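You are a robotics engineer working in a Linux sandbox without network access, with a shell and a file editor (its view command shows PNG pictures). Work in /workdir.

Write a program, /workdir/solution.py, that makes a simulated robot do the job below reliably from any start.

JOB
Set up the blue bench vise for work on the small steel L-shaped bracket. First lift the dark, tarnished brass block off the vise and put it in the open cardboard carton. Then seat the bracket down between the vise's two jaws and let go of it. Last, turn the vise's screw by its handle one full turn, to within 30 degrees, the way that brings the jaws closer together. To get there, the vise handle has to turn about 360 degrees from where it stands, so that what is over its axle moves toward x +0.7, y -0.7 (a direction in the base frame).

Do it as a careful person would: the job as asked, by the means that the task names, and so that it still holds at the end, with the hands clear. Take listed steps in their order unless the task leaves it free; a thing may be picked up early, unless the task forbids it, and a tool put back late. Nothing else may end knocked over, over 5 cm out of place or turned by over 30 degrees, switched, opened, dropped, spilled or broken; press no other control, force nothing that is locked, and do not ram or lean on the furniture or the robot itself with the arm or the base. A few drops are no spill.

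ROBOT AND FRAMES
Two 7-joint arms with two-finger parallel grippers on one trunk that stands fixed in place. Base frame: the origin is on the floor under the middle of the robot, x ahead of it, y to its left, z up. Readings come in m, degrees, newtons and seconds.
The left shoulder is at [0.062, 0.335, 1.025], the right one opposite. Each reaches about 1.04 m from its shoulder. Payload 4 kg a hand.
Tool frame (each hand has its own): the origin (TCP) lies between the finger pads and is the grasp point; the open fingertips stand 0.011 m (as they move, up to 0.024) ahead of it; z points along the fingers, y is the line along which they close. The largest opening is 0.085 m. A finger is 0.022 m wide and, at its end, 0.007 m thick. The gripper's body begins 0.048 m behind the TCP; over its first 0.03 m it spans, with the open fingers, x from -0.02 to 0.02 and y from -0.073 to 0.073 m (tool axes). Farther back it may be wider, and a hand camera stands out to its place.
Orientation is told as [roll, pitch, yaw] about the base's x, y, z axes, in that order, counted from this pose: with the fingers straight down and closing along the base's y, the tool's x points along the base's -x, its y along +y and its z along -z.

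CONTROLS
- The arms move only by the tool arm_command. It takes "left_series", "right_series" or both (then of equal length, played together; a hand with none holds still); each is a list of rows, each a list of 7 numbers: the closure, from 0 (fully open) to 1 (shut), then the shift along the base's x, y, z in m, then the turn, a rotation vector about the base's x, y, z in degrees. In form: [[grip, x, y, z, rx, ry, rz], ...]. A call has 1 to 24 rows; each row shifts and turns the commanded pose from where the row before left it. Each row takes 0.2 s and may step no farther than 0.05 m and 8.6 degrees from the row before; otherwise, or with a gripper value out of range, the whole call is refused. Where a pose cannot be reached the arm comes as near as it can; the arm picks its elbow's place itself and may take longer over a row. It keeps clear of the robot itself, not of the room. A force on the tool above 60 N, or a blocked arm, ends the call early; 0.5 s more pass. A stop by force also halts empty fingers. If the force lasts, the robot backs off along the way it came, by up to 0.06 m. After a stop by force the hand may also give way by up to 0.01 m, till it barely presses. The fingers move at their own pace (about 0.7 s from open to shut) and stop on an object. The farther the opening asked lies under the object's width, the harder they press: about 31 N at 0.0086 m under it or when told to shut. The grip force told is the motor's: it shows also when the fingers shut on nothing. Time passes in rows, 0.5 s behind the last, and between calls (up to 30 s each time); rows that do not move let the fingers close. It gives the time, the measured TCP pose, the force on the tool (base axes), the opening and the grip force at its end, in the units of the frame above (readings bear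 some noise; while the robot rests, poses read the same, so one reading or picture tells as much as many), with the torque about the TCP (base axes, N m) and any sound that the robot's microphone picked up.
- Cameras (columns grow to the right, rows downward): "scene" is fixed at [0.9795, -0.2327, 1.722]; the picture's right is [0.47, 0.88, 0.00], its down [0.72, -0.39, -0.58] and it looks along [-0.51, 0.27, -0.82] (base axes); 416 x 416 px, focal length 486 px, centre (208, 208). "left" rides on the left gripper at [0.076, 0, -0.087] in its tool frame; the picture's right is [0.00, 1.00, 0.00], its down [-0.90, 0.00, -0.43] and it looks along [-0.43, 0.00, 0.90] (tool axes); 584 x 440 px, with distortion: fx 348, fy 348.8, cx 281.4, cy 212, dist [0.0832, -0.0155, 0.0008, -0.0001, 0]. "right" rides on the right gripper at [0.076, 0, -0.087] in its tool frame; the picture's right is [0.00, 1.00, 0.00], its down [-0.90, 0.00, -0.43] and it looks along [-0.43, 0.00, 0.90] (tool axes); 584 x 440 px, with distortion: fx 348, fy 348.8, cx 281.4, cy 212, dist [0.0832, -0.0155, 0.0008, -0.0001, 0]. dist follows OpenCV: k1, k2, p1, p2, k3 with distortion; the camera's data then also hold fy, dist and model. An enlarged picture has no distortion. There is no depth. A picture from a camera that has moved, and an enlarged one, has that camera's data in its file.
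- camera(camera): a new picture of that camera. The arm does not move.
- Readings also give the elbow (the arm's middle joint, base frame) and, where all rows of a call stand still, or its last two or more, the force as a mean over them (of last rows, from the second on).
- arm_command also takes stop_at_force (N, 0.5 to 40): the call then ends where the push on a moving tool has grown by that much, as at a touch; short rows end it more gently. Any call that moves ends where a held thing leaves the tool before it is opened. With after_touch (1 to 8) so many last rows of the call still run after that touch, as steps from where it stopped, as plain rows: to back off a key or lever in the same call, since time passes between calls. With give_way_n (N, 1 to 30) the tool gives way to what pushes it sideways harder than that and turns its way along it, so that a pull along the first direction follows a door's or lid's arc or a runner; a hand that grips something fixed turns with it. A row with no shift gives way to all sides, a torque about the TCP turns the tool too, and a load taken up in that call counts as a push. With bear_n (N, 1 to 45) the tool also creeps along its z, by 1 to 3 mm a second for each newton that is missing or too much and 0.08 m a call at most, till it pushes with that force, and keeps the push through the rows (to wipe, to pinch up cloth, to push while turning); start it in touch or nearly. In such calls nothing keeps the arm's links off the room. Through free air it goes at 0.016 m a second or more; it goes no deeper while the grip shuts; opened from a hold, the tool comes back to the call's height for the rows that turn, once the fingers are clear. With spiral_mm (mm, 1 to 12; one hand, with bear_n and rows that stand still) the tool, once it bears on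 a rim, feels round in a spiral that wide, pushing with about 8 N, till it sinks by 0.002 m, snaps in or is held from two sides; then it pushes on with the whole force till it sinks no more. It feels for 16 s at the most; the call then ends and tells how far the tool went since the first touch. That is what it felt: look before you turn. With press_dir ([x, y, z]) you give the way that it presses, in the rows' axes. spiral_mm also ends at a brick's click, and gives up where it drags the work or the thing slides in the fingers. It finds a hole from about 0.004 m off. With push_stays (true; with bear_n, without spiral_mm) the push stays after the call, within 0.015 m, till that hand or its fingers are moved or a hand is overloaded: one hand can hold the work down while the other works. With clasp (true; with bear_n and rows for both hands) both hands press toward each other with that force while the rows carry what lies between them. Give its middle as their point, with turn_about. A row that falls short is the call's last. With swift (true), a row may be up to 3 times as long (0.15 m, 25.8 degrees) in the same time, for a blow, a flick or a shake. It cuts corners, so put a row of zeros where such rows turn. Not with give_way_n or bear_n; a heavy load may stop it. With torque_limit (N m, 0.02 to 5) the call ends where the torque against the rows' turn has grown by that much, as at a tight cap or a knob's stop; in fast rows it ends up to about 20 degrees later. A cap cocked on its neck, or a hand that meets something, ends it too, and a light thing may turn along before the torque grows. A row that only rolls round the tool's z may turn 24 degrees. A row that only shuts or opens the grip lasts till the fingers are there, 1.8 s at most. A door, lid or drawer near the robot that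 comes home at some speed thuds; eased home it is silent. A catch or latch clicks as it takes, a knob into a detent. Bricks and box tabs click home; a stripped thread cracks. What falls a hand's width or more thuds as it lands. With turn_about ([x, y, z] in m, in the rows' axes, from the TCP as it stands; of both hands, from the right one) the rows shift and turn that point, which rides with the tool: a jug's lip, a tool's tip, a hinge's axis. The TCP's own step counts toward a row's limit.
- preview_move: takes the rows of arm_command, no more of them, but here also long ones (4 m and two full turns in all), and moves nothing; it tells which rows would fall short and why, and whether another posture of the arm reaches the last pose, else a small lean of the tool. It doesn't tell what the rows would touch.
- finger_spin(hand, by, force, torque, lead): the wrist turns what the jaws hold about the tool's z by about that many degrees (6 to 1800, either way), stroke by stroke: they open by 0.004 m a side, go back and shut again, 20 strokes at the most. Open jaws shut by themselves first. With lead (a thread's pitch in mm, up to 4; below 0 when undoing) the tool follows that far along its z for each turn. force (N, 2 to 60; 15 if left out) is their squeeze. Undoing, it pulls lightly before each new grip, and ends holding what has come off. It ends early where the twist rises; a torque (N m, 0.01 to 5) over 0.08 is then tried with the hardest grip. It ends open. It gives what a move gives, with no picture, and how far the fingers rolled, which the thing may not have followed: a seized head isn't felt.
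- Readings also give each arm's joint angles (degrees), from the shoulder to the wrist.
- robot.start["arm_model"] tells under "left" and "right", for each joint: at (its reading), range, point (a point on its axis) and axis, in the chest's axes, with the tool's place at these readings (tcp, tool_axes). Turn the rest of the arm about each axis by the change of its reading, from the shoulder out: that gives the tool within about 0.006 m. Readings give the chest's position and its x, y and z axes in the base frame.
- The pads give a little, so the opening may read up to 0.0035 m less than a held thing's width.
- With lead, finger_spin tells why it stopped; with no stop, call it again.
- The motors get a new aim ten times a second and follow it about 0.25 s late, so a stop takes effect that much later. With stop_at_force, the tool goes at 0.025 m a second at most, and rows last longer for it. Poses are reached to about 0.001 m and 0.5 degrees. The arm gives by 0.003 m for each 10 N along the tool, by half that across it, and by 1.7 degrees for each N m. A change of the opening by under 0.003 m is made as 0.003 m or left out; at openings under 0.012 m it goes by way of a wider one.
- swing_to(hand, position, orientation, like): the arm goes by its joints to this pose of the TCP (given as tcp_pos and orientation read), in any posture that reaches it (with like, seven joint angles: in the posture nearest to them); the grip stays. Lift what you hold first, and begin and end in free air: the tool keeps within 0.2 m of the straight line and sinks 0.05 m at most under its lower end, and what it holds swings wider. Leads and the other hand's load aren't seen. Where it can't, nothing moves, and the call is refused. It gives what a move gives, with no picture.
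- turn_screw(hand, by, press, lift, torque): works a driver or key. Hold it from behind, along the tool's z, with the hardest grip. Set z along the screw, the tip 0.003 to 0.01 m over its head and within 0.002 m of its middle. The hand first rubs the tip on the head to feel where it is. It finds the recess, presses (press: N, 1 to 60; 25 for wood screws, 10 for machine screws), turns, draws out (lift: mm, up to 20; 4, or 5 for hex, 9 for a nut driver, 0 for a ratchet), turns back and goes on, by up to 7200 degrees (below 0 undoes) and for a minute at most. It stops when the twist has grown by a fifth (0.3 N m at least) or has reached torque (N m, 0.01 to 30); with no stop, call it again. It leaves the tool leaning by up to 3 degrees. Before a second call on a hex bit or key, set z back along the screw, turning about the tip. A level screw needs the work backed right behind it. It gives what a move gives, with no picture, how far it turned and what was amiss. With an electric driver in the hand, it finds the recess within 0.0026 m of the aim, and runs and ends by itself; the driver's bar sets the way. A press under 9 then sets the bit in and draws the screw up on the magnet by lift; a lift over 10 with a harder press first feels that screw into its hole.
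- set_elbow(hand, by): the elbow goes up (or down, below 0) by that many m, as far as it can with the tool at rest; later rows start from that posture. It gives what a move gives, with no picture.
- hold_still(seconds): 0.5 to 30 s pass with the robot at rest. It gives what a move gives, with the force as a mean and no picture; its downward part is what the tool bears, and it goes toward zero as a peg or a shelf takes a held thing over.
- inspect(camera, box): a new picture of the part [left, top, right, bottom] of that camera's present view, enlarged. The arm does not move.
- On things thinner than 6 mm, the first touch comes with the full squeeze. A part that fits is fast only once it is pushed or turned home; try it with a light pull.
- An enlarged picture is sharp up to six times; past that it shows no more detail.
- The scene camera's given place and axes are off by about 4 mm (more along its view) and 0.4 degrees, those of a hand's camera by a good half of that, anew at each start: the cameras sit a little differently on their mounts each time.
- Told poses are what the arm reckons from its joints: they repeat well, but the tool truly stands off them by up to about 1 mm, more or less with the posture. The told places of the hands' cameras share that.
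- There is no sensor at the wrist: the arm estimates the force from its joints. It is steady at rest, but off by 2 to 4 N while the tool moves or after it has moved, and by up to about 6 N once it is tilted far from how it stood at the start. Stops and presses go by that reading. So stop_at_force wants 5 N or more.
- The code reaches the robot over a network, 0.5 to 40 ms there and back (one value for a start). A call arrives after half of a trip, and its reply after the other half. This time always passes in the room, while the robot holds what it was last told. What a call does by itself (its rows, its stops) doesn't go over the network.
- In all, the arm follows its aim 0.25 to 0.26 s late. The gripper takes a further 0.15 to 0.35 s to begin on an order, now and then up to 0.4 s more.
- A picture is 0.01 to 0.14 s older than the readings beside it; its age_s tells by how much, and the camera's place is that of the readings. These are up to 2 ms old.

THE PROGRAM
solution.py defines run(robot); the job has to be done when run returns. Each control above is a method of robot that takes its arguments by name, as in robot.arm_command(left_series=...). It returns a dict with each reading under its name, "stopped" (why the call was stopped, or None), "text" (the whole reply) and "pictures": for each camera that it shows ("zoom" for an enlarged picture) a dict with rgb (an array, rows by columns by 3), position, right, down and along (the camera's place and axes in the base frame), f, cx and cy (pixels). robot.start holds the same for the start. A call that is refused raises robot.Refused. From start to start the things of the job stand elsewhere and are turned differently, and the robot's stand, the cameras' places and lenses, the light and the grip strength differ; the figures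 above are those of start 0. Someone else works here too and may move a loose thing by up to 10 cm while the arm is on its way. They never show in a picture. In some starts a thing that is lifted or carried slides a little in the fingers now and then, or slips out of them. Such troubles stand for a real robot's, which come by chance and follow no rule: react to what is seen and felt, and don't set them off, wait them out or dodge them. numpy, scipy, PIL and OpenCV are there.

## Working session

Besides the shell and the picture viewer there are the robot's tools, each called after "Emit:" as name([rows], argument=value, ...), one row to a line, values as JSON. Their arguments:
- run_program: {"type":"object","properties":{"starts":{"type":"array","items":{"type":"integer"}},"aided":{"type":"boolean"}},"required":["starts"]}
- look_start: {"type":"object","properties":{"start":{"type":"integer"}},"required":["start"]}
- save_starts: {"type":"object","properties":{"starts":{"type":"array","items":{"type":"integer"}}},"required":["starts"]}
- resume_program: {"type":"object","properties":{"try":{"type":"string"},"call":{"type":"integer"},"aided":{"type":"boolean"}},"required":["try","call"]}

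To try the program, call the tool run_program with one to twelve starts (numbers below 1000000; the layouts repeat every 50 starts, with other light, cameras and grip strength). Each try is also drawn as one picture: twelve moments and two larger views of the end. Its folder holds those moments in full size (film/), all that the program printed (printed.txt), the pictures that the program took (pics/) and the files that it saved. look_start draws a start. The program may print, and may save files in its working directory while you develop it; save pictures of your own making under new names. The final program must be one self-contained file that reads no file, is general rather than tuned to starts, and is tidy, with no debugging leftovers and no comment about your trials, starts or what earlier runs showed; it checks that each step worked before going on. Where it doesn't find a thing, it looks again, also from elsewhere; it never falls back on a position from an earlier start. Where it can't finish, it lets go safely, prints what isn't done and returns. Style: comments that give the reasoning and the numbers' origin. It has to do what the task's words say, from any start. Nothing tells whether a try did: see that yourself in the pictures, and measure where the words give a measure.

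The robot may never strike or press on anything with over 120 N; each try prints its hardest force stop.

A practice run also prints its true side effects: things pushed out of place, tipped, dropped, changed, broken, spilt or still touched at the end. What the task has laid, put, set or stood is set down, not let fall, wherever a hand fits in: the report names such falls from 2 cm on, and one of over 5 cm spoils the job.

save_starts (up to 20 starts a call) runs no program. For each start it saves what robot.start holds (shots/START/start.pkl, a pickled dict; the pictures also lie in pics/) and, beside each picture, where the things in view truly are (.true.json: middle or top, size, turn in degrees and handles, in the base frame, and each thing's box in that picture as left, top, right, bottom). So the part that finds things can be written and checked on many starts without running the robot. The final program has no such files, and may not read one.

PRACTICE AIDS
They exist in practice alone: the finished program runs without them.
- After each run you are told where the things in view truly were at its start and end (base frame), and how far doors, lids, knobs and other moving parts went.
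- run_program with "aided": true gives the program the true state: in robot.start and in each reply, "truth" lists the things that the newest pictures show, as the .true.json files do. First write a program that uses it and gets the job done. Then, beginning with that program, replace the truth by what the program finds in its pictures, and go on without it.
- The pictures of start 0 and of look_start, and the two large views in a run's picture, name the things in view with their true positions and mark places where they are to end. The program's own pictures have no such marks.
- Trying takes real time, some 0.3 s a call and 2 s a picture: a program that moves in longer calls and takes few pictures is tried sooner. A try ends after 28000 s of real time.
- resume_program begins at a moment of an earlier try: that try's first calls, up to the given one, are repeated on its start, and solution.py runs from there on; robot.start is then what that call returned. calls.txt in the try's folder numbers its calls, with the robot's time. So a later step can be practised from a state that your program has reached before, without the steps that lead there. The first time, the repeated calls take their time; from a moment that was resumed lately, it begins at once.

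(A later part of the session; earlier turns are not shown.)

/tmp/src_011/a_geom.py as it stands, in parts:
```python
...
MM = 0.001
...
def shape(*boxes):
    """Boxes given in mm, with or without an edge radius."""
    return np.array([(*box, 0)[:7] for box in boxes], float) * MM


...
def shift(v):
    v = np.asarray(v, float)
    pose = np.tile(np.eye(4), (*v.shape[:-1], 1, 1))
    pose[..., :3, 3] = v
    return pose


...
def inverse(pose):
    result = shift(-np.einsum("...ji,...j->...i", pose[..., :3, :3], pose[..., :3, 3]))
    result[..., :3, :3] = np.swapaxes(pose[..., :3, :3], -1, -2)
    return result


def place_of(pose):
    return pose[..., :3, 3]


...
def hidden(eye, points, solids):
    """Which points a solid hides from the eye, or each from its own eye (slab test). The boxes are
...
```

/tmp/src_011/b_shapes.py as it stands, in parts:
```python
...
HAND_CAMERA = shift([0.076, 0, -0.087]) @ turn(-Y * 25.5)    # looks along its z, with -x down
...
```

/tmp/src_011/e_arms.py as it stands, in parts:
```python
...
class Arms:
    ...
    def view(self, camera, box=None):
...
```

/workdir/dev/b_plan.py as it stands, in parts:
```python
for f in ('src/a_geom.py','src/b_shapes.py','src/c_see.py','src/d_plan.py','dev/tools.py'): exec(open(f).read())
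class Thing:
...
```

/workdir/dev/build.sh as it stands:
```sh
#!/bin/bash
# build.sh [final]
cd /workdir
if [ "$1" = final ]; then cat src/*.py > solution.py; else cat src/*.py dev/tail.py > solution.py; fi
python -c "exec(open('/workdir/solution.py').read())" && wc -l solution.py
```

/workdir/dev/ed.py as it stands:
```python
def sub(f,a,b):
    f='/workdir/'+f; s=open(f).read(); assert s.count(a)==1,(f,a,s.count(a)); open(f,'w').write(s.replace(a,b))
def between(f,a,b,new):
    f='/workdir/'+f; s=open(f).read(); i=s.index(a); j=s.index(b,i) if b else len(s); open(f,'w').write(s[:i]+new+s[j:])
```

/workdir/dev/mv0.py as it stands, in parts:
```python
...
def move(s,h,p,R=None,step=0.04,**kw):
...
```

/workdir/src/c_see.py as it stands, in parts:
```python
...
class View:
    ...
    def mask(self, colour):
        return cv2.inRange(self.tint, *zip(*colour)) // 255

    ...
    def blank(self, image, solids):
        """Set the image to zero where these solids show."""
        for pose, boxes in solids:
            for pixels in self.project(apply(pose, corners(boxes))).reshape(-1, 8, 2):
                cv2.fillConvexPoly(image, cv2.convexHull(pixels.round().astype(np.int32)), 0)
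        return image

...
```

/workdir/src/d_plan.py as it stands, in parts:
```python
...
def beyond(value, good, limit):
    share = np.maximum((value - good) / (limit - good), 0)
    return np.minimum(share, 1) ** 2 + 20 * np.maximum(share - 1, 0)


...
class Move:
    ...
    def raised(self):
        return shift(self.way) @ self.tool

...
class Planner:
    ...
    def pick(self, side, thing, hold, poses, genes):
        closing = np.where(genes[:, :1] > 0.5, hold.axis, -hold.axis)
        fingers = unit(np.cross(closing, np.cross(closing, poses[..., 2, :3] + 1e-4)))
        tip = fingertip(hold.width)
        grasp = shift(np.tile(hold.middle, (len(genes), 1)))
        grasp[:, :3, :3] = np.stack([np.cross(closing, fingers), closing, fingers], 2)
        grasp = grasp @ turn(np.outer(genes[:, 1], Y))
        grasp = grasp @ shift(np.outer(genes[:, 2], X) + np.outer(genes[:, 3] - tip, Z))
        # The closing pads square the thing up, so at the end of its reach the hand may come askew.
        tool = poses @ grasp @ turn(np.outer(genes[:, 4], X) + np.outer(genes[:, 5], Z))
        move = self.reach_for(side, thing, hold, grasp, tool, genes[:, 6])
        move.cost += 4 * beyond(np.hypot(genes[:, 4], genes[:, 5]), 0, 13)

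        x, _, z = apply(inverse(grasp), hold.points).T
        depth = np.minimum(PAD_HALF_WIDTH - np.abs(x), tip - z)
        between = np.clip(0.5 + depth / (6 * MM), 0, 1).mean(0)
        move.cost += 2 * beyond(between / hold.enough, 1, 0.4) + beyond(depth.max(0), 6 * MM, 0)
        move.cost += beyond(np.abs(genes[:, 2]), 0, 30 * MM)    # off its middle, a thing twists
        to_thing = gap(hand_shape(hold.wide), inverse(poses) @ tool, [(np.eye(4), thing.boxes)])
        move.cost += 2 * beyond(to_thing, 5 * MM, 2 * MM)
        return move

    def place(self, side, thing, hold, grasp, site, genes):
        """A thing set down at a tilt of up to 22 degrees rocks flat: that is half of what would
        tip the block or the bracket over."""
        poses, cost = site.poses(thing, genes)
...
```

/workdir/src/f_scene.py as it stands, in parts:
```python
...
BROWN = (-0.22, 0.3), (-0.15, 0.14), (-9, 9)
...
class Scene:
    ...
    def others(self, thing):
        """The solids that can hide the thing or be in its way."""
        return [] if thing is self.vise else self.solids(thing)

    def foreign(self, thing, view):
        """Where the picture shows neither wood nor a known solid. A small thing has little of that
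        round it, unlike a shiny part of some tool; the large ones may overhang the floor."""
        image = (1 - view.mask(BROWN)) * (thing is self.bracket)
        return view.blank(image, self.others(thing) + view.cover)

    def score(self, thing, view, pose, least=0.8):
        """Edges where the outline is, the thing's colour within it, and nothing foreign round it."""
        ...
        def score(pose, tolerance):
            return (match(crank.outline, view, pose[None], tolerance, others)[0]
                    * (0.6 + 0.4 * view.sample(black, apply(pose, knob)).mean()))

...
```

```bash
cd /workdir && export OMP_NUM_THREADS=1; cat > /tmp/e.py <<'EOF'
exec(open('dev/ed.py').read())
between('src/f_scene.py','    def foreign(','    def score(','''    def foreign(self, thing, view):
        """Where the picture shows neither wood, nor a known solid, nor the floor under the vise's
        front. The bracket has little of that round it, unlike the shiny parts of tools, which
        resemble it. The other things have no such doubles."""
        if thing is not self.bracket:
            return np.zeros(view.size[::-1], np.uint8)
        overhang = self.vise.pose, shape((-120, 120, -140, -40, 0, 0))
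        return view.blank(1 - view.mask(BROWN), [*self.others(thing), *view.cover, overhang])

''')
EOF
python /tmp/e.py; dev/build.sh; timeout 570 python dev/t_search.py bracket asked runs/011_start{8,15,23} > /tmp/b1.txt & timeout 570 python dev/t_search.py bracket asked runs/011_start{21,32,53,2} > /tmp/b2.txt; wait; cat /tmp/b1.txt /tmp/b2.txt
```

```text
1643 solution.py
011_start8/127_left        vis 1.0 d 18 good 0.72 ( 2.4   1) near 0.73 bad 0.48 1.3s !!
011_start15/065_right      vis 1.0 d 19 good 0.00            near 0.00 bad 0.65 1.8s !!
011_start15/066_zoom       vis 0.0 d 19 good 0.00            near 0.00 bad 0.64 1.3s !!
011_start15/069_right      vis 1.0 d 19 good 0.00            near 0.00 bad 0.63 1.9s !!
011_start15/070_zoom       vis 0.1 d 19 good 0.00            near 0.00 bad 0.65 1.3s !!
011_start15/077_right      vis 1.0 d 26 good 0.58 ( 3.2   3) near 0.57 bad 0.59 2.9s !!
011_start23/095_left       vis 1.0 d 27 good 0.67 ( 1.7   2) near 0.71 bad 0.50 2.9s !!
011_start23/101_left       vis 1.0 d 20 good 0.63 ( 1.7   1) near 0.66 bad 0.52 2.7s !!
011_start23/131_right      vis 1.0 d 20 good 0.61 ( 1.8   0) near 0.67 bad 0.34 2.8s !!
hand full n 19 good q0/10/50 [0.   0.47 0.7 ] near q90/100 [0.71 0.73] bad q90/100 [0.67 0.73]
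hand zoom n 21 good q0/10/50 [0.74 0.79 0.91] near q90/100 [0.78 0.85] bad q90/100 [0.7  0.73]
011_start21/024_right      vis 0.8 d 43 good 0.50 ( 1.5   2) near 0.00 bad 0.59 2.2s !!
011_start21/026_zoom       vis 0.0 d 43 good 0.00            near 0.00 bad 0.70 1.2s !!
011_start21/028_zoom       vis 0.0 d 43 good 0.00            near 0.00 bad 0.55 1.1s !!
011_start21/030_zoom       vis 0.0 d 43 good 0.00            near 0.00 bad 0.79 1.4s !!
011_start21/072_scene      vis 1.0 d 91 good 0.49 ( 3.0   4) near 0.00 bad 0.55 5.8s !!
011_start21/073_zoom       vis 0.0 d 91 good 0.00            near 0.00 bad 0.51 1.2s !!
011_start21/133_right      vis 1.0 d 20 good 0.70 ( 2.2   1) near 0.72 bad 0.60 2.3s !!
011_start32/023_left       vis 0.0 d 45 good 0.00            near 0.00 bad 0.55 2.3s !!
011_start32/025_zoom       vis 0.0 d 45 good 0.00            near 0.00 bad 0.58 1.2s !!
011_start32/091_scene      vis 1.0 d100 good 0.53 ( 0.9   3) near 0.53 bad 0.63 6.1s !!
011_start32/092_zoom       vis 0.0 d100 good 0.00            near 0.00 bad 0.66 1.3s !!
011_start32/093_zoom       vis 0.0 d100 good 0.00            near 0.00 bad 0.65 1.4s !!
011_start32/094_zoom       vis 0.0 d100 good 0.00            near 0.00 bad 0.67 1.2s !!
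011_start32/101_left       vis 1.0 d 28 good 0.52 ( 1.7   2) near 0.53 bad 0.45 3.9s !!
011_start53/065_left       vis 1.0 d 26 good 0.63 ( 2.2   1) near 0.65 bad 0.61 2.1s !!
011_start2/022_right       vis 1.0 d 36 good 0.00            near 0.00 bad 0.53 2.2s !!
011_start2/024_zoom        vis 0.0 d 36 good 0.00            near 0.00 bad 0.60 1.3s !!
011_start2/025_zoom        vis 0.0 d 36 good 0.00            near 0.00 bad 0.58 1.4s !!
011_start2/028_zoom        vis 0.0 d 36 good 0.00            near 0.00 bad 0.54 1.0s !!
011_start2/069_right       vis 1.0 d 27 good 0.67 ( 2.9   1) near 0.68 bad 0.55 2.4s !!
011_start2/125_right       vis 1.0 d 20 good 0.62 ( 1.5   1) near 0.63 bad 0.54 2.4s !!
011_start2/135_right       vis 1.0 d 21 good 0.60 ( 2.2   3) near 0.66 bad 0.53 2.4s !!
scene full n 2 good q0/10/50 [0.49 0.5  0.51] near q90/100 [0.48 0.53] bad q90/100 [0.62 0.63]
scene zoom n 6 good q0/10/50 [0.9 0.9 0.9] near q90/100 [0.6  0.84] bad q90/100 [0.66 0.67]
hand full n 31 good q0/10/50 [0.   0.57 0.7 ] near q90/100 [0.68 0.73] bad q90/100 [0.59 0.61]
hand zoom n 40 good q0/10/50 [0.91 0.93 0.95] near q90/100 [0.73 0.84] bad q90/100 [0.66 0.79]
```

```bash
cd /workdir && export OMP_NUM_THREADS=1; cat > /tmp/e.py <<'EOF'
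exec(open('dev/ed.py').read())
between('src/f_scene.py','    def foreign(','    def score(','''    def foreign(self, thing, view):
        """Where the picture shows neither wood nor a known solid. The bracket has little of that
        round it, unlike the shiny parts of tools, which resemble it. The other things have no such
        doubles, so for them this is empty."""
        image = (1 - view.mask(BROWN)) * (thing is self.bracket)
        return view.blank(image, self.others(thing) + view.cover)

''')
EOF
python /tmp/e.py; dev/build.sh; timeout 570 python dev/t_search.py bracket asked runs/011_start{8,15,23} > /tmp/b1.txt & T=0.62 timeout 570 python dev/t_search.py bracket asked runs/011_start{21,32,53,2} > /tmp/b2.txt; wait; grep -v '!!' /tmp/b1.txt; grep "zoom" /tmp/b2.txt | grep -v "good 0.9"; tail -4 /tmp/b2.txt
```

```text
1641 solution.py
hand full n 19 good q0/10/50 [0.   0.47 0.7 ] near q90/100 [0.71 0.73] bad q90/100 [0.6  0.64]
hand zoom n 21 good q0/10/50 [0.74 0.79 0.91] near q90/100 [0.78 0.85] bad q90/100 [0.7  0.73]
011_start21/026_zoom       vis 0.0 d 43 good 0.00            near 0.00 bad 0.60 1.3s !!
011_start21/028_zoom       vis 0.0 d 43 good 0.00            near 0.00 bad 0.51 1.0s !!
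011_start21/030_zoom       vis 0.0 d 43 good 0.00            near 0.00 bad 0.60 1.3s !!
011_start21/073_zoom       vis 0.0 d 91 good 0.00            near 0.00 bad 0.51 1.2s !!
011_start32/025_zoom       vis 0.0 d 45 good 0.00            near 0.00 bad 0.58 1.3s !!
011_start32/092_zoom       vis 0.0 d100 good 0.00            near 0.00 bad 0.66 1.2s !!
011_start32/093_zoom       vis 0.0 d100 good 0.00            near 0.00 bad 0.65 1.4s !!
011_start32/094_zoom       vis 0.0 d100 good 0.00            near 0.00 bad 0.67 1.2s !!
011_start2/024_zoom        vis 0.0 d 36 good 0.00            near 0.00 bad 0.51 1.4s !!
011_start2/028_zoom        vis 0.0 d 36 good 0.00            near 0.00 bad 0.51 1.1s !!
scene zoom n 6 good q0/10/50 [0.9 0.9 0.9] near q90/100 [0.6  0.84] bad q90/100 [0.66 0.67]
hand zoom n 40 good q0/10/50 [0.91 0.93 0.95] near q90/100 [0.73 0.84] bad q90/100 [0.64 0.7 ]
scene full n 2 good q0/10/50 [0.49 0.5  0.51] near q90/100 [0.48 0.53] bad q90/100 [0.62 0.63]
scene zoom n 6 good q0/10/50 [0.9 0.9 0.9] near q90/100 [0.6  0.84] bad q90/100 [0.66 0.67]
hand full n 31 good q0/10/50 [0.   0.57 0.7 ] near q90/100 [0.67 0.73] bad q90/100 [0.56 0.61]
hand zoom n 40 good q0/10/50 [0.91 0.93 0.95] near q90/100 [0.73 0.84] bad q90/100 [0.64 0.7 ]
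```

```bash
cd /workdir && export OMP_NUM_THREADS=1; cat > /tmp/e.py <<'EOF'
exec(open('dev/ed.py').read())
sub('src/d_plan.py','''        move.cost += 2 * beyond(to_thing, 5 * MM, 2 * MM)
''','''        move.cost += 2 * beyond(to_thing, 5 * MM, 2 * MM)
        # The last look at the thing is from the start of the way in.
        move.cost += 1.5 * hidden(place_of(move.raised() @ HAND_CAMERA),
                                  place_of(poses @ shift(np.zeros((len(genes), 3)))),
                                  self.scene.others(thing))
''')
sub('src/d_plan.py','''place_of(poses @ shift(np.zeros((len(genes), 3)))),
                                  self.scene.others(thing))''','''place_of(tool @ inverse(grasp)), self.scene.others(thing))''')
EOF
python /tmp/e.py; dev/build.sh; grep -n -A4 "last look" src/d_plan.py
```

```text
1644 solution.py
189:        # The last look at the thing is from the start of the way in.
190-        move.cost += 1.5 * hidden(place_of(move.raised() @ HAND_CAMERA),
191-                                  place_of(tool @ inverse(grasp)), self.scene.others(thing))
192-        return move
193-
```

Emit:
run_program(starts=[24,74,4,30,22,5,6,7], aided=true)

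```text
start 24: the program ran to its end; ended at 1818 s after 328 calls; force stops 0; side effects: corner brace on the floor; picture: runs/012_start24/film.png
truly, at the start (base frame, m): tarnished brass manifold middle [0.873, -0.074, 1.014], turned 45.0 degrees; empty pump carton middle [0.743, 0.102, 0.925], turned 108.0 degrees; corner brace middle [0.974, 0.145, 0.902], turned -109.0 degrees; vise jaws top [0.873, -0.074, 0.961], turned -45.0 degrees; vise handle middle [0.817, -0.153, 0.923], turned to 0.0 degrees (shut 0.0, open 2880.0)
truly, at the end (base frame, m): empty pump carton middle [0.743, 0.102, 0.925], turned 107.0 degrees; vise jaws top [0.873, -0.074, 0.961], turned -45.0 degrees; vise handle middle [0.817, -0.153, 0.924], turned to 356.3 degrees (shut 0.0, open 2880.0)
truly, parts that move: vise handle turns from 0 (shut) to 2880 (open) degrees: 0 at the start, 0 to 356.3 on the way, 356.3 at the end; vise jaw slides from 0 (shut) to 40 (open) mm: 0 at the start, 0 to 4.9 on the way, 4.9 at the end; aerator drawer slides from 0 (shut) to 110 (open) mm: 0 at the start, 0 to 0 on the way, 0 at the end; copper coupling drawer slides from 0 (shut) to 110 (open) mm: 0 at the start, 0 to 0 on the way, 0 at the end; tine cap drawer slides from 0 (shut) to 110 (open) mm: 0 at the start, 0 to 0 on the way, 0 at the end; pipe nipple drawer slides from 0 (shut) to 110 (open) mm: 0 at the start, 0 to 0 on the way, 0 at the end; rack wheel drawer slides from 0 (shut) to 110 (open) mm: 0 at the start, 0 to 0 on the way, 0 at the end; copper cap drawer slides from 0 (shut) to 110 (open) mm: -0 at the start, -0 to -0 on the way, -0 at the end
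Trying again: the bracket slipped out of the fingers.
  !!MISSED bracket left #90
  !!MISSED bracket left #94
  !!WRONG bracket scene #103 1099 mm 96 deg
  !!WRONG bracket right #111 1119 mm 45 deg
Trying again: the bracket does not lie as it seemed to.
  !!WRONG bracket scene #135 1099 mm 96 deg
  !!WRONG bracket right #147 1124 mm 35 deg
  !!WRONG bracket right #152 1117 mm 95 deg
Trying again: the bracket does not lie as it seemed to.
  !!WRONG bracket right #155 1117 mm 95 deg
  !!WRONG bracket right #159 1121 mm 151 deg
Trying again: the bracket does not lie as it seemed to.
  !!WRONG bracket right #161 1121 mm 151 deg
Trying again: the bracket does not lie as it seemed to.
  !!WRONG bracket right #178 1103 mm 67 deg
Trying again: the bracket does not lie as it seemed to.
  !!WRONG bracket right #192 1106 mm 62 deg
Trying again: the bracket does not lie as it seemed to.
  !!WRONG bracket scene #216 1099 mm 96 deg
  !!WRONG bracket left #254 1104 mm 47 deg
Trying again: the bracket does not lie as it seemed to.
  !!WRONG bracket scene #282 1088 mm 104 deg
  !!WRONG bracket right #288 1116 mm 95 deg
  !!WRONG bracket left #296 1117 mm 102 deg
Trying again: the bracket does not lie as it seemed to.
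  !!WRONG bracket left #299 1085 mm 102 deg
Done: the block is in the carton, the bracket in the vise, and the screw turned.
END real 6356s cpu 1576s calls 328 pictures 164 robot 1817.6s elbow 1.17 force 14

start 74: the program ran to its end; ended at 328 s after 124 calls; force stops 0; side effects: none; picture: runs/012_start74/film.png
truly, at the start (base frame, m): tarnished brass manifold middle [0.873, -0.074, 1.014], turned 45.0 degrees; empty pump carton middle [0.743, 0.102, 0.925], turned 108.0 degrees; corner brace middle [0.974, 0.145, 0.902], turned -109.0 degrees; vise jaws top [0.873, -0.074, 0.961], turned -45.0 degrees; vise handle middle [0.817, -0.153, 0.923], turned to 0.0 degrees (shut 0.0, open 2880.0)
truly, at the end (base frame, m): tarnished brass manifold middle [0.744, 0.099, 0.908], turned 18.0 degrees; empty pump carton middle [0.743, 0.102, 0.925], turned 108.0 degrees; corner brace middle [0.871, -0.074, 0.973], turned -144.0 degrees; vise jaws top [0.873, -0.074, 0.961], turned -45.0 degrees; vise handle middle [0.817, -0.153, 0.924], turned to 355.3 degrees (shut 0.0, open 2880.0); hand vacuum middle [0.463, 0.563, 0.966], turned -45.0 degrees; thermostat disc drawer middle [0.558, 0.885, 1.199], slid to 0.0 (shut 0.0, open 0.11); plug fuse drawer middle [0.558, 0.885, 1.269], slid to 0.0 (shut 0.0, open 0.11); coin cell drawer middle [0.629, 0.813, 1.199], slid to 0.0 (shut 0.0, open 0.11); wood screw drawer middle [0.558, 0.885, 1.124], slid to 0.0 (shut 0.0, open 0.11); small relay drawer middle [0.629, 0.813, 1.269], slid to -0.0 (shut 0.0, open 0.11); machine screw drawer middle [0.629, 0.813, 1.124], slid to 0.0 (shut 0.0, open 0.11); lever connector drawer middle [0.629, 0.813, 1.339], slid to -0.0 (shut 0.0, open 0.11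); hex nut drawer middle [0.558, 0.885, 1.054], slid to -0.0 (shut 0.0, open 0.11)
truly, parts that move: vise handle turns from 0 (shut) to 2880 (open) degrees: 0 at the start, 0 to 355.3 on the way, 355.3 at the end; thermostat disc drawer slides from 0 (shut) to 110 (open) mm: 0 at the start, 0 to 0 on the way, 0 at the end; plug fuse drawer slides from 0 (shut) to 110 (open) mm: 0 at the start, 0 to 0 on the way, 0 at the end; coin cell drawer slides from 0 (shut) to 110 (open) mm: 0 at the start, 0 to 0 on the way, 0 at the end; wood screw drawer slides from 0 (shut) to 110 (open) mm: 0 at the start, 0 to 0 on the way, 0 at the end; small relay drawer slides from 0 (shut) to 110 (open) mm: -0 at the start, -0 to -0 on the way, -0 at the end; machine screw drawer slides from 0 (shut) to 110 (open) mm: 0 at the start, 0 to 0 on the way, 0 at the end; lever connector drawer slides from 0 (shut) to 110 (open) mm: -0 at the start, -0 to -0 on the way, -0 at the end
  !!WRONG block right #18 40 mm 90 deg
Done: the block is in the carton, the bracket in the vise, and the screw turned.
END real 1133s cpu 113s calls 124 pictures 31 robot 328.1s elbow 1.15 force 18

start 4: the program ran to its end; ended at 267 s after 116 calls; force stops 0; side effects: none; picture: runs/012_start4/film.png
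truly, at the start (base frame, m): tarnished brass manifold middle [0.767, -0.11, 1.014], turned 45.0 degrees; empty pump carton middle [0.378, 0.298, 0.925], turned -137.0 degrees; corner brace middle [0.85, 0.066, 0.902], turned -77.0 degrees; vise jaws top [0.767, -0.11, 0.961], turned -45.0 degrees; vise handle middle [0.711, -0.189, 0.923], turned to 0.0 degrees (shut 0.0, open 2880.0)
truly, at the end (base frame, m): tarnished brass manifold middle [0.373, 0.292, 0.908], turned 45.0 degrees; empty pump carton middle [0.378, 0.298, 0.925], turned -137.0 degrees; corner brace middle [0.767, -0.11, 0.973], turned -137.0 degrees; vise jaws top [0.767, -0.11, 0.961], turned -45.0 degrees; vise handle middle [0.711, -0.189, 0.924], turned to 355.5 degrees (shut 0.0, open 2880.0); hand vacuum middle [0.357, 0.527, 0.966], turned -45.0 degrees; machine screw drawer middle [0.523, 0.778, 1.124], slid to 0.0 (shut 0.0, open 0.11); wood screw drawer middle [0.452, 0.85, 1.124], slid to 0.0 (shut 0.0, open 0.11); wing nut drawer middle [0.523, 0.778, 1.054], slid to 0.0 (shut 0.0, open 0.11); hex nut drawer middle [0.452, 0.85, 1.054], slid to -0.0 (shut 0.0, open 0.11); cap nut drawer middle [0.595, 0.707, 1.054], slid to 0.0 (shut 0.0, open 0.11); wall anchor drawer middle [0.523, 0.778, 0.984], slid to -0.0 (shut 0.0, open 0.11); fender washer drawer middle [0.452, 0.85, 0.984], slid to 0.0 (shut 0.0, open 0.11); cup hook drawer middle [0.595, 0.707, 0.984], slid to 0.0 (shut 0.0, open 0.11); flat washer drawer middle [0.666, 0.635, 1.054], slid to -0.0 (shut 0.0, open 0.11); wire nut drawer middle [0.523, 0.778, 0.914], slid to -0.0 (shut 0.0, open 0.11)
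truly, parts that move: vise handle turns from 0 (shut) to 2880 (open) degrees: 0 at the start, 0 to 355.5 on the way, 355.5 at the end; machine screw drawer slides from 0 (shut) to 110 (open) mm: 0 at the start, 0 to 0 on the way, 0 at the end; cap nut drawer slides from 0 (shut) to 110 (open) mm: 0 at the start, 0 to 0 on the way, 0 at the end; wing nut drawer slides from 0 (shut) to 110 (open) mm: 0 at the start, 0 to 0 on the way, 0 at the end; wood screw drawer slides from 0 (shut) to 110 (open) mm: 0 at the start, 0 to 0 on the way, 0 at the end; flat washer drawer slides from 0 (shut) to 110 (open) mm: -0 at the start, -0 to -0 on the way, -0 at the end; hex nut drawer slides from 0 (shut) to 110 (open) mm: -0 at the start, -0 to -0 on the way, -0 at the end; cup hook drawer slides from 0 (shut) to 110 (open) mm: 0 at the start, 0 to 0 on the way, 0 at the end
Done: the block is in the carton, the bracket in the vise, and the screw turned.
END real 943s cpu 81s calls 116 pictures 30 robot 266.6s elbow 1.22 force 11

start 30: the program ran to its end; ended at 405 s after 121 calls; force stops 0; side effects: none; picture: runs/012_start30/film.png
truly, at the start (base frame, m): tarnished brass manifold middle [0.62, 0.515, 1.014], turned 90.0 degrees; empty pump carton middle [0.156, 0.534, 0.925], turned -158.0 degrees; corner brace middle [0.676, 0.759, 0.902], turned 102.0 degrees; vise jaws top [0.62, 0.515, 0.961], turned 0.0 degrees; vise handle middle [0.636, 0.42, 0.923], turned to 0.0 degrees (shut 0.0, open 2880.0); vise jaw middle [0.62, 0.481, 0.963], slid to 0.0 (shut 0.0, open 0.04); pipe wrench middle [0.28, 0.735, 0.905], turned 0.0 degrees
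truly, at the end (base frame, m): tarnished brass manifold middle [0.158, 0.536, 0.908], turned -68.0 degrees; empty pump carton middle [0.156, 0.534, 0.925], turned -158.0 degrees; corner brace middle [0.618, 0.517, 0.973], turned -179.0 degrees; vise jaws top [0.62, 0.515, 0.961], turned 0.0 degrees; vise handle middle [0.636, 0.42, 0.924], turned to 358.1 degrees (shut 0.0, open 2880.0); pipe wrench middle [0.28, 0.735, 0.905], turned 0.0 degrees; vise jaw middle [0.62, 0.486, 0.963], slid to 0.005 (shut 0.0, open 0.04)
truly, parts that move: vise handle turns from 0 (shut) to 2880 (open) degrees: 0 at the start, 0 to 358.1 on the way, 358.1 at the end; vise jaw slides from 0 (shut) to 40 (open) mm: 0 at the start, 0 to 5 on the way, 5 at the end; pipe plug drawer slides from 0 (shut) to 110 (open) mm: -0 at the start, -0 to -0 on the way, -0 at the end; copper cap drawer slides from 0 (shut) to 110 (open) mm: -0 at the start, -0 to -0 on the way, -0 at the end; water heater dial turns from 0 (shut) to 240 (open) degrees: 120 at the start, 120 to 120 on the way, 120 at the end
  !!WRONG bracket left #17 300 mm 90 deg
  !!MISSED bracket left #54
  !!WRONG bracket scene #61 268 mm 90 deg
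  !!MISSED bracket left #68
  !!MISSED bracket left #75
Done: the block is in the carton, the bracket in the vise, and the screw turned.
END real 1384s cpu 238s calls 121 pictures 45 robot 405.3s elbow 1.24 force 16

start 22: the program ran to its end; ended at 434 s after 153 calls; force stops 0; side effects: none; picture: runs/012_start22/film.png
truly, at the start (base frame, m): tarnished brass manifold middle [0.873, -0.145, 1.014], turned 45.0 degrees; empty pump carton middle [0.643, 0.14, 0.925], turned 129.0 degrees; corner brace middle [0.935, 0.059, 0.902], turned 179.0 degrees; vise jaws top [0.873, -0.145, 0.961], turned -45.0 degrees; vise handle middle [0.817, -0.224, 0.923], turned to 0.0 degrees (shut 0.0, open 2880.0)
truly, at the end (base frame, m): tarnished brass manifold middle [0.644, 0.143, 0.908], turned 39.0 degrees; empty pump carton middle [0.644, 0.14, 0.925], turned 129.0 degrees; corner brace middle [0.871, -0.144, 0.973], turned -142.0 degrees; vise jaws top [0.873, -0.145, 0.961], turned -45.0 degrees; vise handle middle [0.817, -0.224, 0.924], turned to 355.9 degrees (shut 0.0, open 2880.0)
truly, parts that move: vise handle turns from 0 (shut) to 2880 (open) degrees: 0 at the start, 0 to 355.9 on the way, 355.9 at the end; vise jaw slides from 0 (shut) to 40 (open) mm: 0 at the start, 0 to 4.9 on the way, 4.9 at the end; cartridge fuse drawer slides from 0 (shut) to 110 (open) mm: -0 at the start, -0 to -0 on the way, -0 at the end; aerator drawer slides from 0 (shut) to 110 (open) mm: 0 at the start, 0 to 0 on the way, 0 at the end; copper cap drawer slides from 0 (shut) to 110 (open) mm: -0 at the start, -0 to -0 on the way, -0 at the end; rack wheel drawer slides from 0 (shut) to 110 (open) mm: 0 at the start, 0 to 0 on the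 way, 0 at the end; tine cap drawer slides from 0 (shut) to 110 (open) mm: 0 at the start, 0 to 0 on the way, 0 at the end; water heater dial turns from 0 (shut) to 240 (open) degrees: 120 at the start, 120 to 120 on the way, 120 at the end
Trying again: the block did not touch down where it should.
Trying again: the block did not touch down where it should.
Done: the block is in the carton, the bracket in the vise, and the screw turned.
END real 1549s cpu 135s calls 153 pictures 35 robot 433.6s elbow 1.19 force 19

start 5: the program ran to its end; ended at 334 s after 141 calls; force stops 0; side effects: none; picture: runs/012_start5/film.png
truly, at the start (base frame, m): tarnished brass manifold middle [0.838, -0.039, 1.014], turned 45.0 degrees; empty pump carton middle [0.564, 0.325, 0.925], turned 59.0 degrees; corner brace middle [0.744, 0.178, 0.902], turned 97.0 degrees; vise jaws top [0.838, -0.039, 0.961], turned -45.0 degrees; vise handle middle [0.781, -0.118, 0.923], turned to 0.0 degrees (shut 0.0, open 2880.0)
truly, at the end (base frame, m): tarnished brass manifold middle [0.565, 0.325, 0.908], turned 149.0 degrees; empty pump carton middle [0.564, 0.325, 0.925], turned 59.0 degrees; corner brace middle [0.838, -0.039, 0.973], turned -140.0 degrees; vise jaws top [0.838, -0.039, 0.961], turned -45.0 degrees; vise handle middle [0.781, -0.118, 0.924], turned to 357.1 degrees (shut 0.0, open 2880.0); hand vacuum middle [0.427, 0.598, 0.966], turned -45.0 degrees
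truly, parts that move: vise handle turns from 0 (shut) to 2880 (open) degrees: 0 at the start, 0 to 357.1 on the way, 357.1 at the end; vise jaw slides from 0 (shut) to 40 (open) mm: 0 at the start, 0 to 5 on the way, 5 at the end; water heater dial turns from 0 (shut) to 240 (open) degrees: 120 at the start, 120 to 120 on the way, 120 at the end
Done: the block is in the carton, the bracket in the vise, and the screw turned.
END real 1175s cpu 102s calls 141 pictures 35 robot 334.1s elbow 1.19 force 16

start 6: the program ran to its end; ended at 883 s after 227 calls; force stops 0; side effects: none; picture: runs/012_start6/film.png
truly, at the start (base frame, m): tarnished brass manifold middle [0.803, -0.074, 1.014], turned 45.0 degrees; empty pump carton middle [0.646, 0.183, 0.925], turned -174.0 degrees; corner brace middle [0.723, 0.06, 0.902], turned 156.0 degrees; vise jaws top [0.803, -0.074, 0.961], turned -45.0 degrees; vise handle middle [0.746, -0.153, 0.923], turned to 0.0 degrees (shut 0.0, open 2880.0); hand vacuum power button middle [0.449, 0.506, 1.042], slid to -0.0 (shut 0.0, open 0.002)
truly, at the end (base frame, m): 
truly, parts that move: vise handle turns from 0 (shut) to 2880 (open) degrees: 0 at the start, 0 to 0 on the way, 0 at the end; hand vacuum power button slides from 0 (shut) to 2 (open) mm: -0 at the start, -0 to -0 on the way, -0 at the end; vise jaw slides from 0 (shut) to 40 (open) mm: 0 at the start, 0 to 0 on the way, 0 at the end
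Trying again: the block slipped out of the fingers.
Trying again: the block slipped out of the fingers.
  !!MISSED block right #51
  !!MISSED block left #62
Trying again: the block does not lie as it seemed to.
  !!MISSED block left #67
Trying again: the block does not lie as it seemed to.
  !!MISSED block left #68
Trying again: no grasp reaches the block.
  !!MISSED block left #76
  !!MISSED block scene #81
  !!MISSED block right #86
  !!MISSED block right #89
  !!MISSED block right #93
  !!MISSED block right #98
Trying again: the fingers did not close on the block as planned.
Trying again: the fingers did not close on the block as planned.
Trying again: no grasp reaches the block.
Trying again: the block does not lie as it seemed to.
Trying again: no grasp reaches the block.
  !!MISSED block left #144
  !!MISSED block scene #149
  !!MISSED block right #154
  !!MISSED block right #157
Trying again: the fingers did not close on the block as planned.
  !!MISSED block left #181
Trying again: the block does not lie as it seemed to.
  !!MISSED block left #182
  !!MISSED block left #190
Trying again: the block does not lie as it seemed to.
  !!MISSED block left #192
  !!MISSED block left #196
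  !!MISSED block scene #201
Trying again: no grasp reaches the block.
Trying again: no grasp reaches the block.
  !!MISSED block left #214
  !!MISSED block scene #219
Trying again: no grasp reaches the block.
Stopped: the block could not be put in its place. Not done: put the block in the carton; seat the bracket in the vise; turn the screw.
END real 2941s cpu 672s calls 227 pictures 86 robot 883.1s elbow 1.29 force 4

start 7: the program ran to its end; ended at 363 s after 151 calls; force stops 0; side effects: none; picture: runs/012_start7/film.png
truly, at the start (base frame, m): tarnished brass manifold middle [0.767, -0.11, 1.014], turned 45.0 degrees; empty pump carton middle [0.595, 0.129, 0.925], turned 67.0 degrees; corner brace middle [0.688, 0.08, 0.902], turned 41.0 degrees; vise jaws top [0.767, -0.11, 0.961], turned -45.0 degrees; vise handle middle [0.711, -0.189, 0.923], turned to 0.0 degrees (shut 0.0, open 2880.0); hand vacuum power button middle [0.413, 0.471, 1.042], slid to -0.0 (shut 0.0, open 0.002); hand vacuum middle [0.357, 0.527, 0.966], turned -45.0 degrees
truly, at the end (base frame, m): tarnished brass manifold middle [0.593, 0.125, 0.908], turned -22.0 degrees; empty pump carton middle [0.595, 0.129, 0.925], turned 67.0 degrees; corner brace middle [0.767, -0.108, 0.973], turned 45.0 degrees; vise jaws top [0.767, -0.11, 0.961], turned -45.0 degrees; vise handle middle [0.711, -0.189, 0.924], turned to 355.0 degrees (shut 0.0, open 2880.0); hand vacuum power button middle [0.413, 0.471, 1.042], slid to -0.0 (shut 0.0, open 0.002); hand vacuum middle [0.357, 0.527, 0.966], turned -45.0 degrees
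truly, parts that move: vise handle turns from 0 (shut) to 2880 (open) degrees: 0 at the start, 0 to 355 on the way, 355 at the end; hand vacuum power button slides from 0 (shut) to 2 (open) mm: -0 at the start, -0 to -0 on the way, -0 at the end; vise jaw slides from 0 (shut) to 40 (open) mm: 0 at the start, 0 to 4.9 on the way, 4.9 at the end; rack wheel drawer slides from 0 (shut) to 110 (open) mm: 0 at the start, 0 to 0 on the way, 0 at the end; aerator drawer slides from 0 (shut) to 110 (open) mm: 0 at the start, 0 to 0 on the way, 0 at the end; copper cap drawer slides from 0 (shut) to 110 (open) mm: -0 at the start, -0 to -0 on the way, -0 at the end; copper coupling drawer slides from 0 (shut) to 110 (open) mm: 0 at the start, 0 to 0 on the way, 0 at the end; tine cap drawer slides from 0 (shut) to 110 (open) mm: 0 at the start, 0 to 0 on the way, 0 at the end
  !!MISSED bracket right #22
Trying again: the block slipped out of the fingers.
Trying again: the bracket slipped out of the fingers.
Done: the block is in the carton, the bracket in the vise, and the screw turned.
END real 1223s cpu 115s calls 151 pictures 41 robot 363.3s elbow 1.12 force 13
```

```bash
cd /workdir; sed -n '/search bracket in #6/,/#112/p' runs/012_start24/debug.txt | cut -c1-210 | head -90
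```

```text
  search bracket in #69 left 2.6s 0.70 err [-1.   2.  -1.1] [44.  78.5  1.2] tilt90 up [0. 0. 1.]
  search bracket in #70 left zoom 1.1s 0.94 err [-0.9  1.9 -1.1] [44.3 78.3  0.8] tilt90 up [0. 0. 1.]
  plan 5s [] l w14 c2.3 lean54@17 tilt2 deep4 | l w14 c9.3 lean70@9 tilt20 deep4 |
  plan 6s ['source'] r w2 c3.1 lean43@66 tilt2 deep8 | r w2 c2.9 lean38@66 tilt14 deep8 |
  plan 7s [] l w14 c0.5 lean46@17 tilt1 deep11 | l w14 c9.1 lean45@99 tilt6 deep11 |
   #72 l n10 g0.00  t201.0 p[933.8 161.9 980.1] w84.7 F[-1.   1.1 -0.1] q[ -2  64 -32  34  15  42  20] e1.21  
  search bracket in #73 left 2.3s 0.73 err [-0.5  1.8 -1.1] [45.5 77.6 -0.6] tilt90 up [0. 0. 1.]
  search bracket in #74 left zoom 1.3s 0.94 err [-0.4  2.  -1.1] [44.9 78.   0.1] tilt90 up [0. 0. 1.]
   #75 l n1 g0.62  t206.2 p[933.3 161.5 980.5] w32.5 F[-0.8  1.3 -0.8] q[ -2  64 -32  34  15  42  20] e1.21  
   #76 l n1 g0.62  t206.9 p[934.7 161.3 980.1] w32.5 F[-1.3  1.4 -1.1] q[ -2  64 -33  33  15  43  21] e1.21  
   #77 l n13 g0.62 S7 t210.0 p[946.1 156.3 921.1] w32.5 F[-1.4  1.5  0.1] q[ -2  69 -32  33  15  38  23] e1.18  
  advance short 0.8
   #78 l n1 g1.00  t211.3 p[946.1 156.4 921.1] w14.0 F[-1.3  1.6  0. ] q[ -2  69 -32  33  15  38  23] e1.18  
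   #79 l n7 g1.00 S20 t214.3 p[934.6 163.1 981.5] w14.0 F[-1.   1.1 -0.8] q[ -2  64 -32  33  14  43  22] e1.21  
  picked w14.0
   #81 l n22 g1.00  t219.3 p[678.9  30.9 981.4] w14.0 F[-0.2  1.6  0. ] q[ 54  64  40  34   9  88 -96] e1.21  
  in hand bracket err [-1.  -1.2  3.1] [-80.9  42.6  -3.8] tilt95 up [ 0.1 -0.   1. ]
  placing 1s l w14 c9.1 lean44@99 tilt6 deep11 detour 0.01
   #83 l n1 g1.00  t221.1 p[679.5  30.1 982.5] w14.0 F[ 0.6  1.3 -0.4] q[ 54  64  40  33   9  88 -96] e1.21  
   #84 l n11 g1.00 S7 t223.8 p[678.2  30.1 928.2] w14.0 F[ 0.9  0.6 -0.7] q[  55   65   40   40    8   81 -100] e1.20  
  advance short 0.7
   #85 l n14 g1.00 S7 t226.1 p[677.7  29.5 923. ] w14.0 F[ 0.5  1.3 -0.4] q[  55   66   40   40    9   80 -100] e1.19 stopped in row 9 (left hand): the force on the tool changed by as much as was asked; the c 
  advance short 15.8
   #86 l n1 g0.74  t227.2 p[677.7  29.7 922.9] w22.0 F[ 0.6  1.4 -0.7] q[  55   66   40   40    9   80 -100] e1.19  [('heard', 'thud')]
   #87 l n7 g0.74 S20 t230.1 p[678.1  31.2 983.4] w22.0 F[-0.2  1.2  0.5] q[ 54  63  40  34   9  87 -96] e1.21  [('heard', 'thud, thud, thud')]
   #88 l n1 g0.00  t231.8 p[677.2  30.3 983.5] w85.1 F[-0.2  1.4  0.4] q[ 54  63  40  34   9  87 -96] e1.21  
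  search bracket in #89 left 1.3s 0.26 err [  86.7 -408.3  891.9] [130.8 -44.  -27.4] tilt0 up [ 0.  -0.7 -0.7]
  search bracket in #90 left zoom 1.1s 0.29 err [  87.3 -409.3  891.9] [129.  -50.9 -30. ] tilt0 up [ 0.  -0.7 -0.7]
  !!MISSED bracket left #90
   #92 l n9 g0.00  t237.3 p[ 653.4   24.4 1059.4] w85.1 F[-0.8  0.9 -1.1] q[ 42  47  24  37  -2  88 -61] e1.31  
  search bracket in #93 left 1.7s 0.24 err [  18.5 -520.2  883.4] [-40.1  81.7  25.3] tilt0 up [1. 0. 0.]
  search bracket in #94 left zoom 1.3s 0.56 err [ -14.8 -499.2  888.9] [-84.1 -33.6  18.5] tilt0 up [0. 0. 1.]
  !!MISSED bracket left #94
   #96 l n24 g0.00  t246.1 p[ 318.3  429.2 1187.9] w85.1 F[-1.7 -0.7 -0.3] q[ 34 -12  40  89  10  97 -39] e1.44  
   #97 l n10 g0.00  t248.6 p[ 272.5  588.  1226.4] w85.1 F[ 0.1  0.1 -1.1] q[ 62 -13  95  70  14 108 -13] e1.44  
   #98 swing 254.3 [-49.   4.   2.  69.   0. 106.   1.] [0.2719, 0.588, 1.2249] None
  search bracket in #99 scene 5.9s 0.55 err [ -96.2 -280.2  958.9] [ 0.  0. 47.] tilt0 up [0. 0. 1.]
  search bracket in #100 scene zoom 5.8s 0.48 err [ -63.8 -304.2  958.9] [ 0.   0.  43.8] tilt0 up [0. 0. 1.]
  search bracket in #101 scene zoom 2.4s 0.55 err [  -4.9 -544.9  954.4] [-42.9  80.5  28.2] tilt0 up [1. 0. 0.]
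  search bracket in #102 scene zoom 4.2s 0.47 err [ -44.4 -333.5  958.9] [ 0.  0. 47.] tilt0 up [0. 0. 1.]
  search bracket in #103 scene zoom 1.5s 0.54 err [  77.7 -510.3  998.9] [ 0.   0.  41.6] tilt0 up [0. 0. 1.]
  !!WRONG bracket scene #103 1099 mm 96 deg
   #105 r n24 g0.00  t280.1 p[ 662.7 -213.1 1141.1] w85.1 F[0.9 0.2 0.1] q[  0  29 -22  56  12  76 -22] e1.39  
   #106 r n7 g0.00  t282.1 p[ 751. -128. 1122.] w85.1 F[ 0.4  0.6 -0.8] q[ 11  43 -20  36  18  78 -17] e1.33  
  search bracket in #107 right 1.8s 0.42 err [  57.4 -501.1  954.4] [-42.4  80.7  27.8] tilt0 up [1. 0. 0.]
  search bracket in #108 right zoom 1.2s 0.68 err [  42.5 -513.3  998.9] [ 0.   0.  35.3] tilt0 up [0. 0. 1.]
  search bracket in #108 right zoom LEAN 11.0s 0.67 err [  41.5 -513.8 1000. ] [ 0.2 -4.5 34.5] tilt0 up [-0.1  0.   1. ]
  search bracket in #109 right zoom 1.1s 0.54 err [ -17.6 -554.6  959.9] [-89.   25.3 -40.4] tilt0 up [0. 0. 1.]
  search bracket in #109 right zoom LEAN 10.4s 0.63 err [  11.3 -547.3  957.7] [ 35.3  81.7 -35.3] tilt0 up [ 1.  -0.2  0.1]
  search bracket in #110 right zoom 0.6s 0.11 err [ 108.8 -399.8  888.9] [  0.    0.  -58.4] tilt0 up [0. 0. 1.]
  search bracket in #110 right zoom LEAN 5.0s 0.16 err [ 118.2 -393.2  887.8] [-54.9  21.6 -43.1] tilt0 up [-0.1  0.5  0.8]
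  search bracket in #111 right zoom 1.2s 0.62 err [   4.7 -553.4  954.4] [-41.8  81.   27.1] tilt0 up [1. 0. 0.]
  search bracket in #111 right zoom LEAN 8.8s 0.75 err [   8.4 -548.7  975.6] [ 11.2 -28.1  33.9] tilt0 up [0.5 0.9 0. ]
  !!WRONG bracket right #111 1119 mm 45 deg
  plan 5s [] r w2 c2.6 lean54@87 tilt30 deep8 | r w2 c2.8 lean35@80 tilt11 deep8 |
  plan 6s ['source'] r w2 c3.7 lean42@67 tilt3 deep8 | r w2 c2.8 lean36@81 tilt6 deep8 |
  plan 6s [] r w2 c0.7 lean53@87 tilt30 deep13 | r w2 c3.7 lean30@106 tilt7 deep13 |
   #113 r n10 g0.00  t342.6 p[ 805.7 -120.7 1072.3] w85.1 F[-0.7  0.2 -1.5] q[-19  48 -50  68   9  28  35] e1.31  
  search bracket in #114 right 3.3s 0.42 err [   0.2 -548.8  959.9] [  0.    0.  -56.2] tilt0 up [0. 0. 1.]
  search bracket in #115 right zoom 1.2s 0.64 err [   3.9 -545.7  948.9] [131.7 -40.2 -25.9] tilt0 up [ 0.  -0.7 -0.7]
  search bracket in #115 right zoom LEAN 9.6s 0.68 err [  12.4 -551.   967.2] [  6.9 -28.1 -56.9] tilt0 up [-0.4 -0.3  0.9]
  search bracket in #116 right zoom 1.6s 0.47 err [  57.1 -229.1  888.9] [-90.5   4.8 -20.4] tilt0 up [0. 0. 1.]
  search bracket in #116 right zoom LEAN 17.4s nothing
  not found bracket right #116
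Trying again: the bracket does not lie as it seemed to.
  search bracket in #117 right 2.8s 0.45 err [   0.4 -548.9  959.9] [  0.    0.  -57.6] tilt0 up [0. 0. 1.]
  search bracket in #118 right zoom 1.1s 0.64 err [   4.  -545.7  948.9] [131.7 -40.2 -25.9] tilt0 up [ 0.  -0.7 -0.7]
  search bracket in #118 right zoom LEAN 7.8s 0.68 err [  12.4 -551.   967.2] [  6.9 -28.1 -56.9] tilt0 up [-0.4 -0.3  0.9]
  search bracket in #119 right zoom 1.6s 0.48 err [  56.7 -229.9  888.9] [-90.5   4.3 -20. ] tilt0 up [0. 0. 1.]
  search bracket in #119 right zoom LEAN 17.3s nothing
  search bracket in #120 right zoom 1.8s 0.55 err [  34.  -199.8  888.9] [-90.3  -0.6 -15.1] tilt0 up [0. 0. 1.]
  search bracket in #120 right zoom LEAN 18.0s nothing
  not found bracket right #120
   #122 r n9 g0.00  t429.7 p[ 765.9 -137.5 1126.4] w85.1 F[ 0.3  0.2 -0.1] q[  5  44 -26  36  16  74   5] e1.33  
  search bracket in #123 right 2.2s 0.56 err [  43.6 -512.9  998.9] [ 0.   0.  35.3] tilt0 up [0. 0. 1.]
  search bracket in #124 right zoom 1.2s 0.64 err [  52.7 -505.3  959.9] [ 0.   0.  33.3] tilt0 up [0. 0. 1.]
  search bracket in #124 right zoom LEAN 13.0s 0.62 err [  48.6 -512.   974.8] [80.3 25.8 40.5] tilt0 up [-0.3 -0.9  0.1]
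  search bracket in #125 right zoom 1.2s 0.67 err [  43.1 -512.9  998.9] [ 0.   0.  34.8] tilt0 up [0. 0. 1.]
  search bracket in #125 right zoom LEAN 11.4s 0.65 err [  43.8 -511.8 1000.6] [-7.4 10.  33.9] tilt0 up [0.2 0.  1. ]
  search bracket in #126 right zoom 1.0s 0.55 err [   4.8 -546.5  948.9] [131.7 -40.2 -25.9] tilt0 up [ 0.  -0.7 -0.7]
  search bracket in #126 right zoom LEAN 9.1s 0.64 err [   6.9 -549.8  983.9] [ 22.2 -49.5  32.8] tilt0 up [0.8 0.6 0.1]
  search bracket in #127 right zoom 1.1s 0.08 err [  67.  -436.8  998.9] [-80.7 -42.4  27.8] tilt0 up [0. 0. 1.]
  search bracket in #127 right zoom LEAN 6.8s 0.39 err [  78.2 -441.1  990.1] [-129.9   26.2   27.7] tilt0 up [ 0.6  0.5 -0.6]
  not found bracket right #127
   #129 r n24 g0.00  t482.2 p[ 378.3 -491.4 1202.9] w85.1 F[ 0.1  1.4 -0.7] q[-41   4 -11  74  -4  98  -4] e1.44  
   #130 r n8 g0.00  t484.3 p[ 272.8 -588.4 1224.8] w85.1 F[1.1 0.3 0.2] q[-51   5   0  69   0 107   1] e1.44  
  search bracket in #131 scene 6.1s 0.75 err [ -81.  -292.9  947.9] [114.8  74.8  22.3] tilt0 up [ 0.  -0.7 -0.7]
  search bracket in #132 scene zoom 5.0s 0.47 err [ -77.8 -293.8  958.9] [ 0.  0. 43.] tilt0 up [0. 0. 1.]
  search bracket in #133 scene zoom 2.6s 0.61 err [  -5.1 -544.9  954.4] [-42.9  80.5  28.2] tilt0 up [1. 0. 0.]
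  search bracket in #134 scene zoom 4.2s 0.48 err [ -64.4 -304.   958.9] [ 0.  0. 43.] tilt0 up [0. 0. 1.]
```

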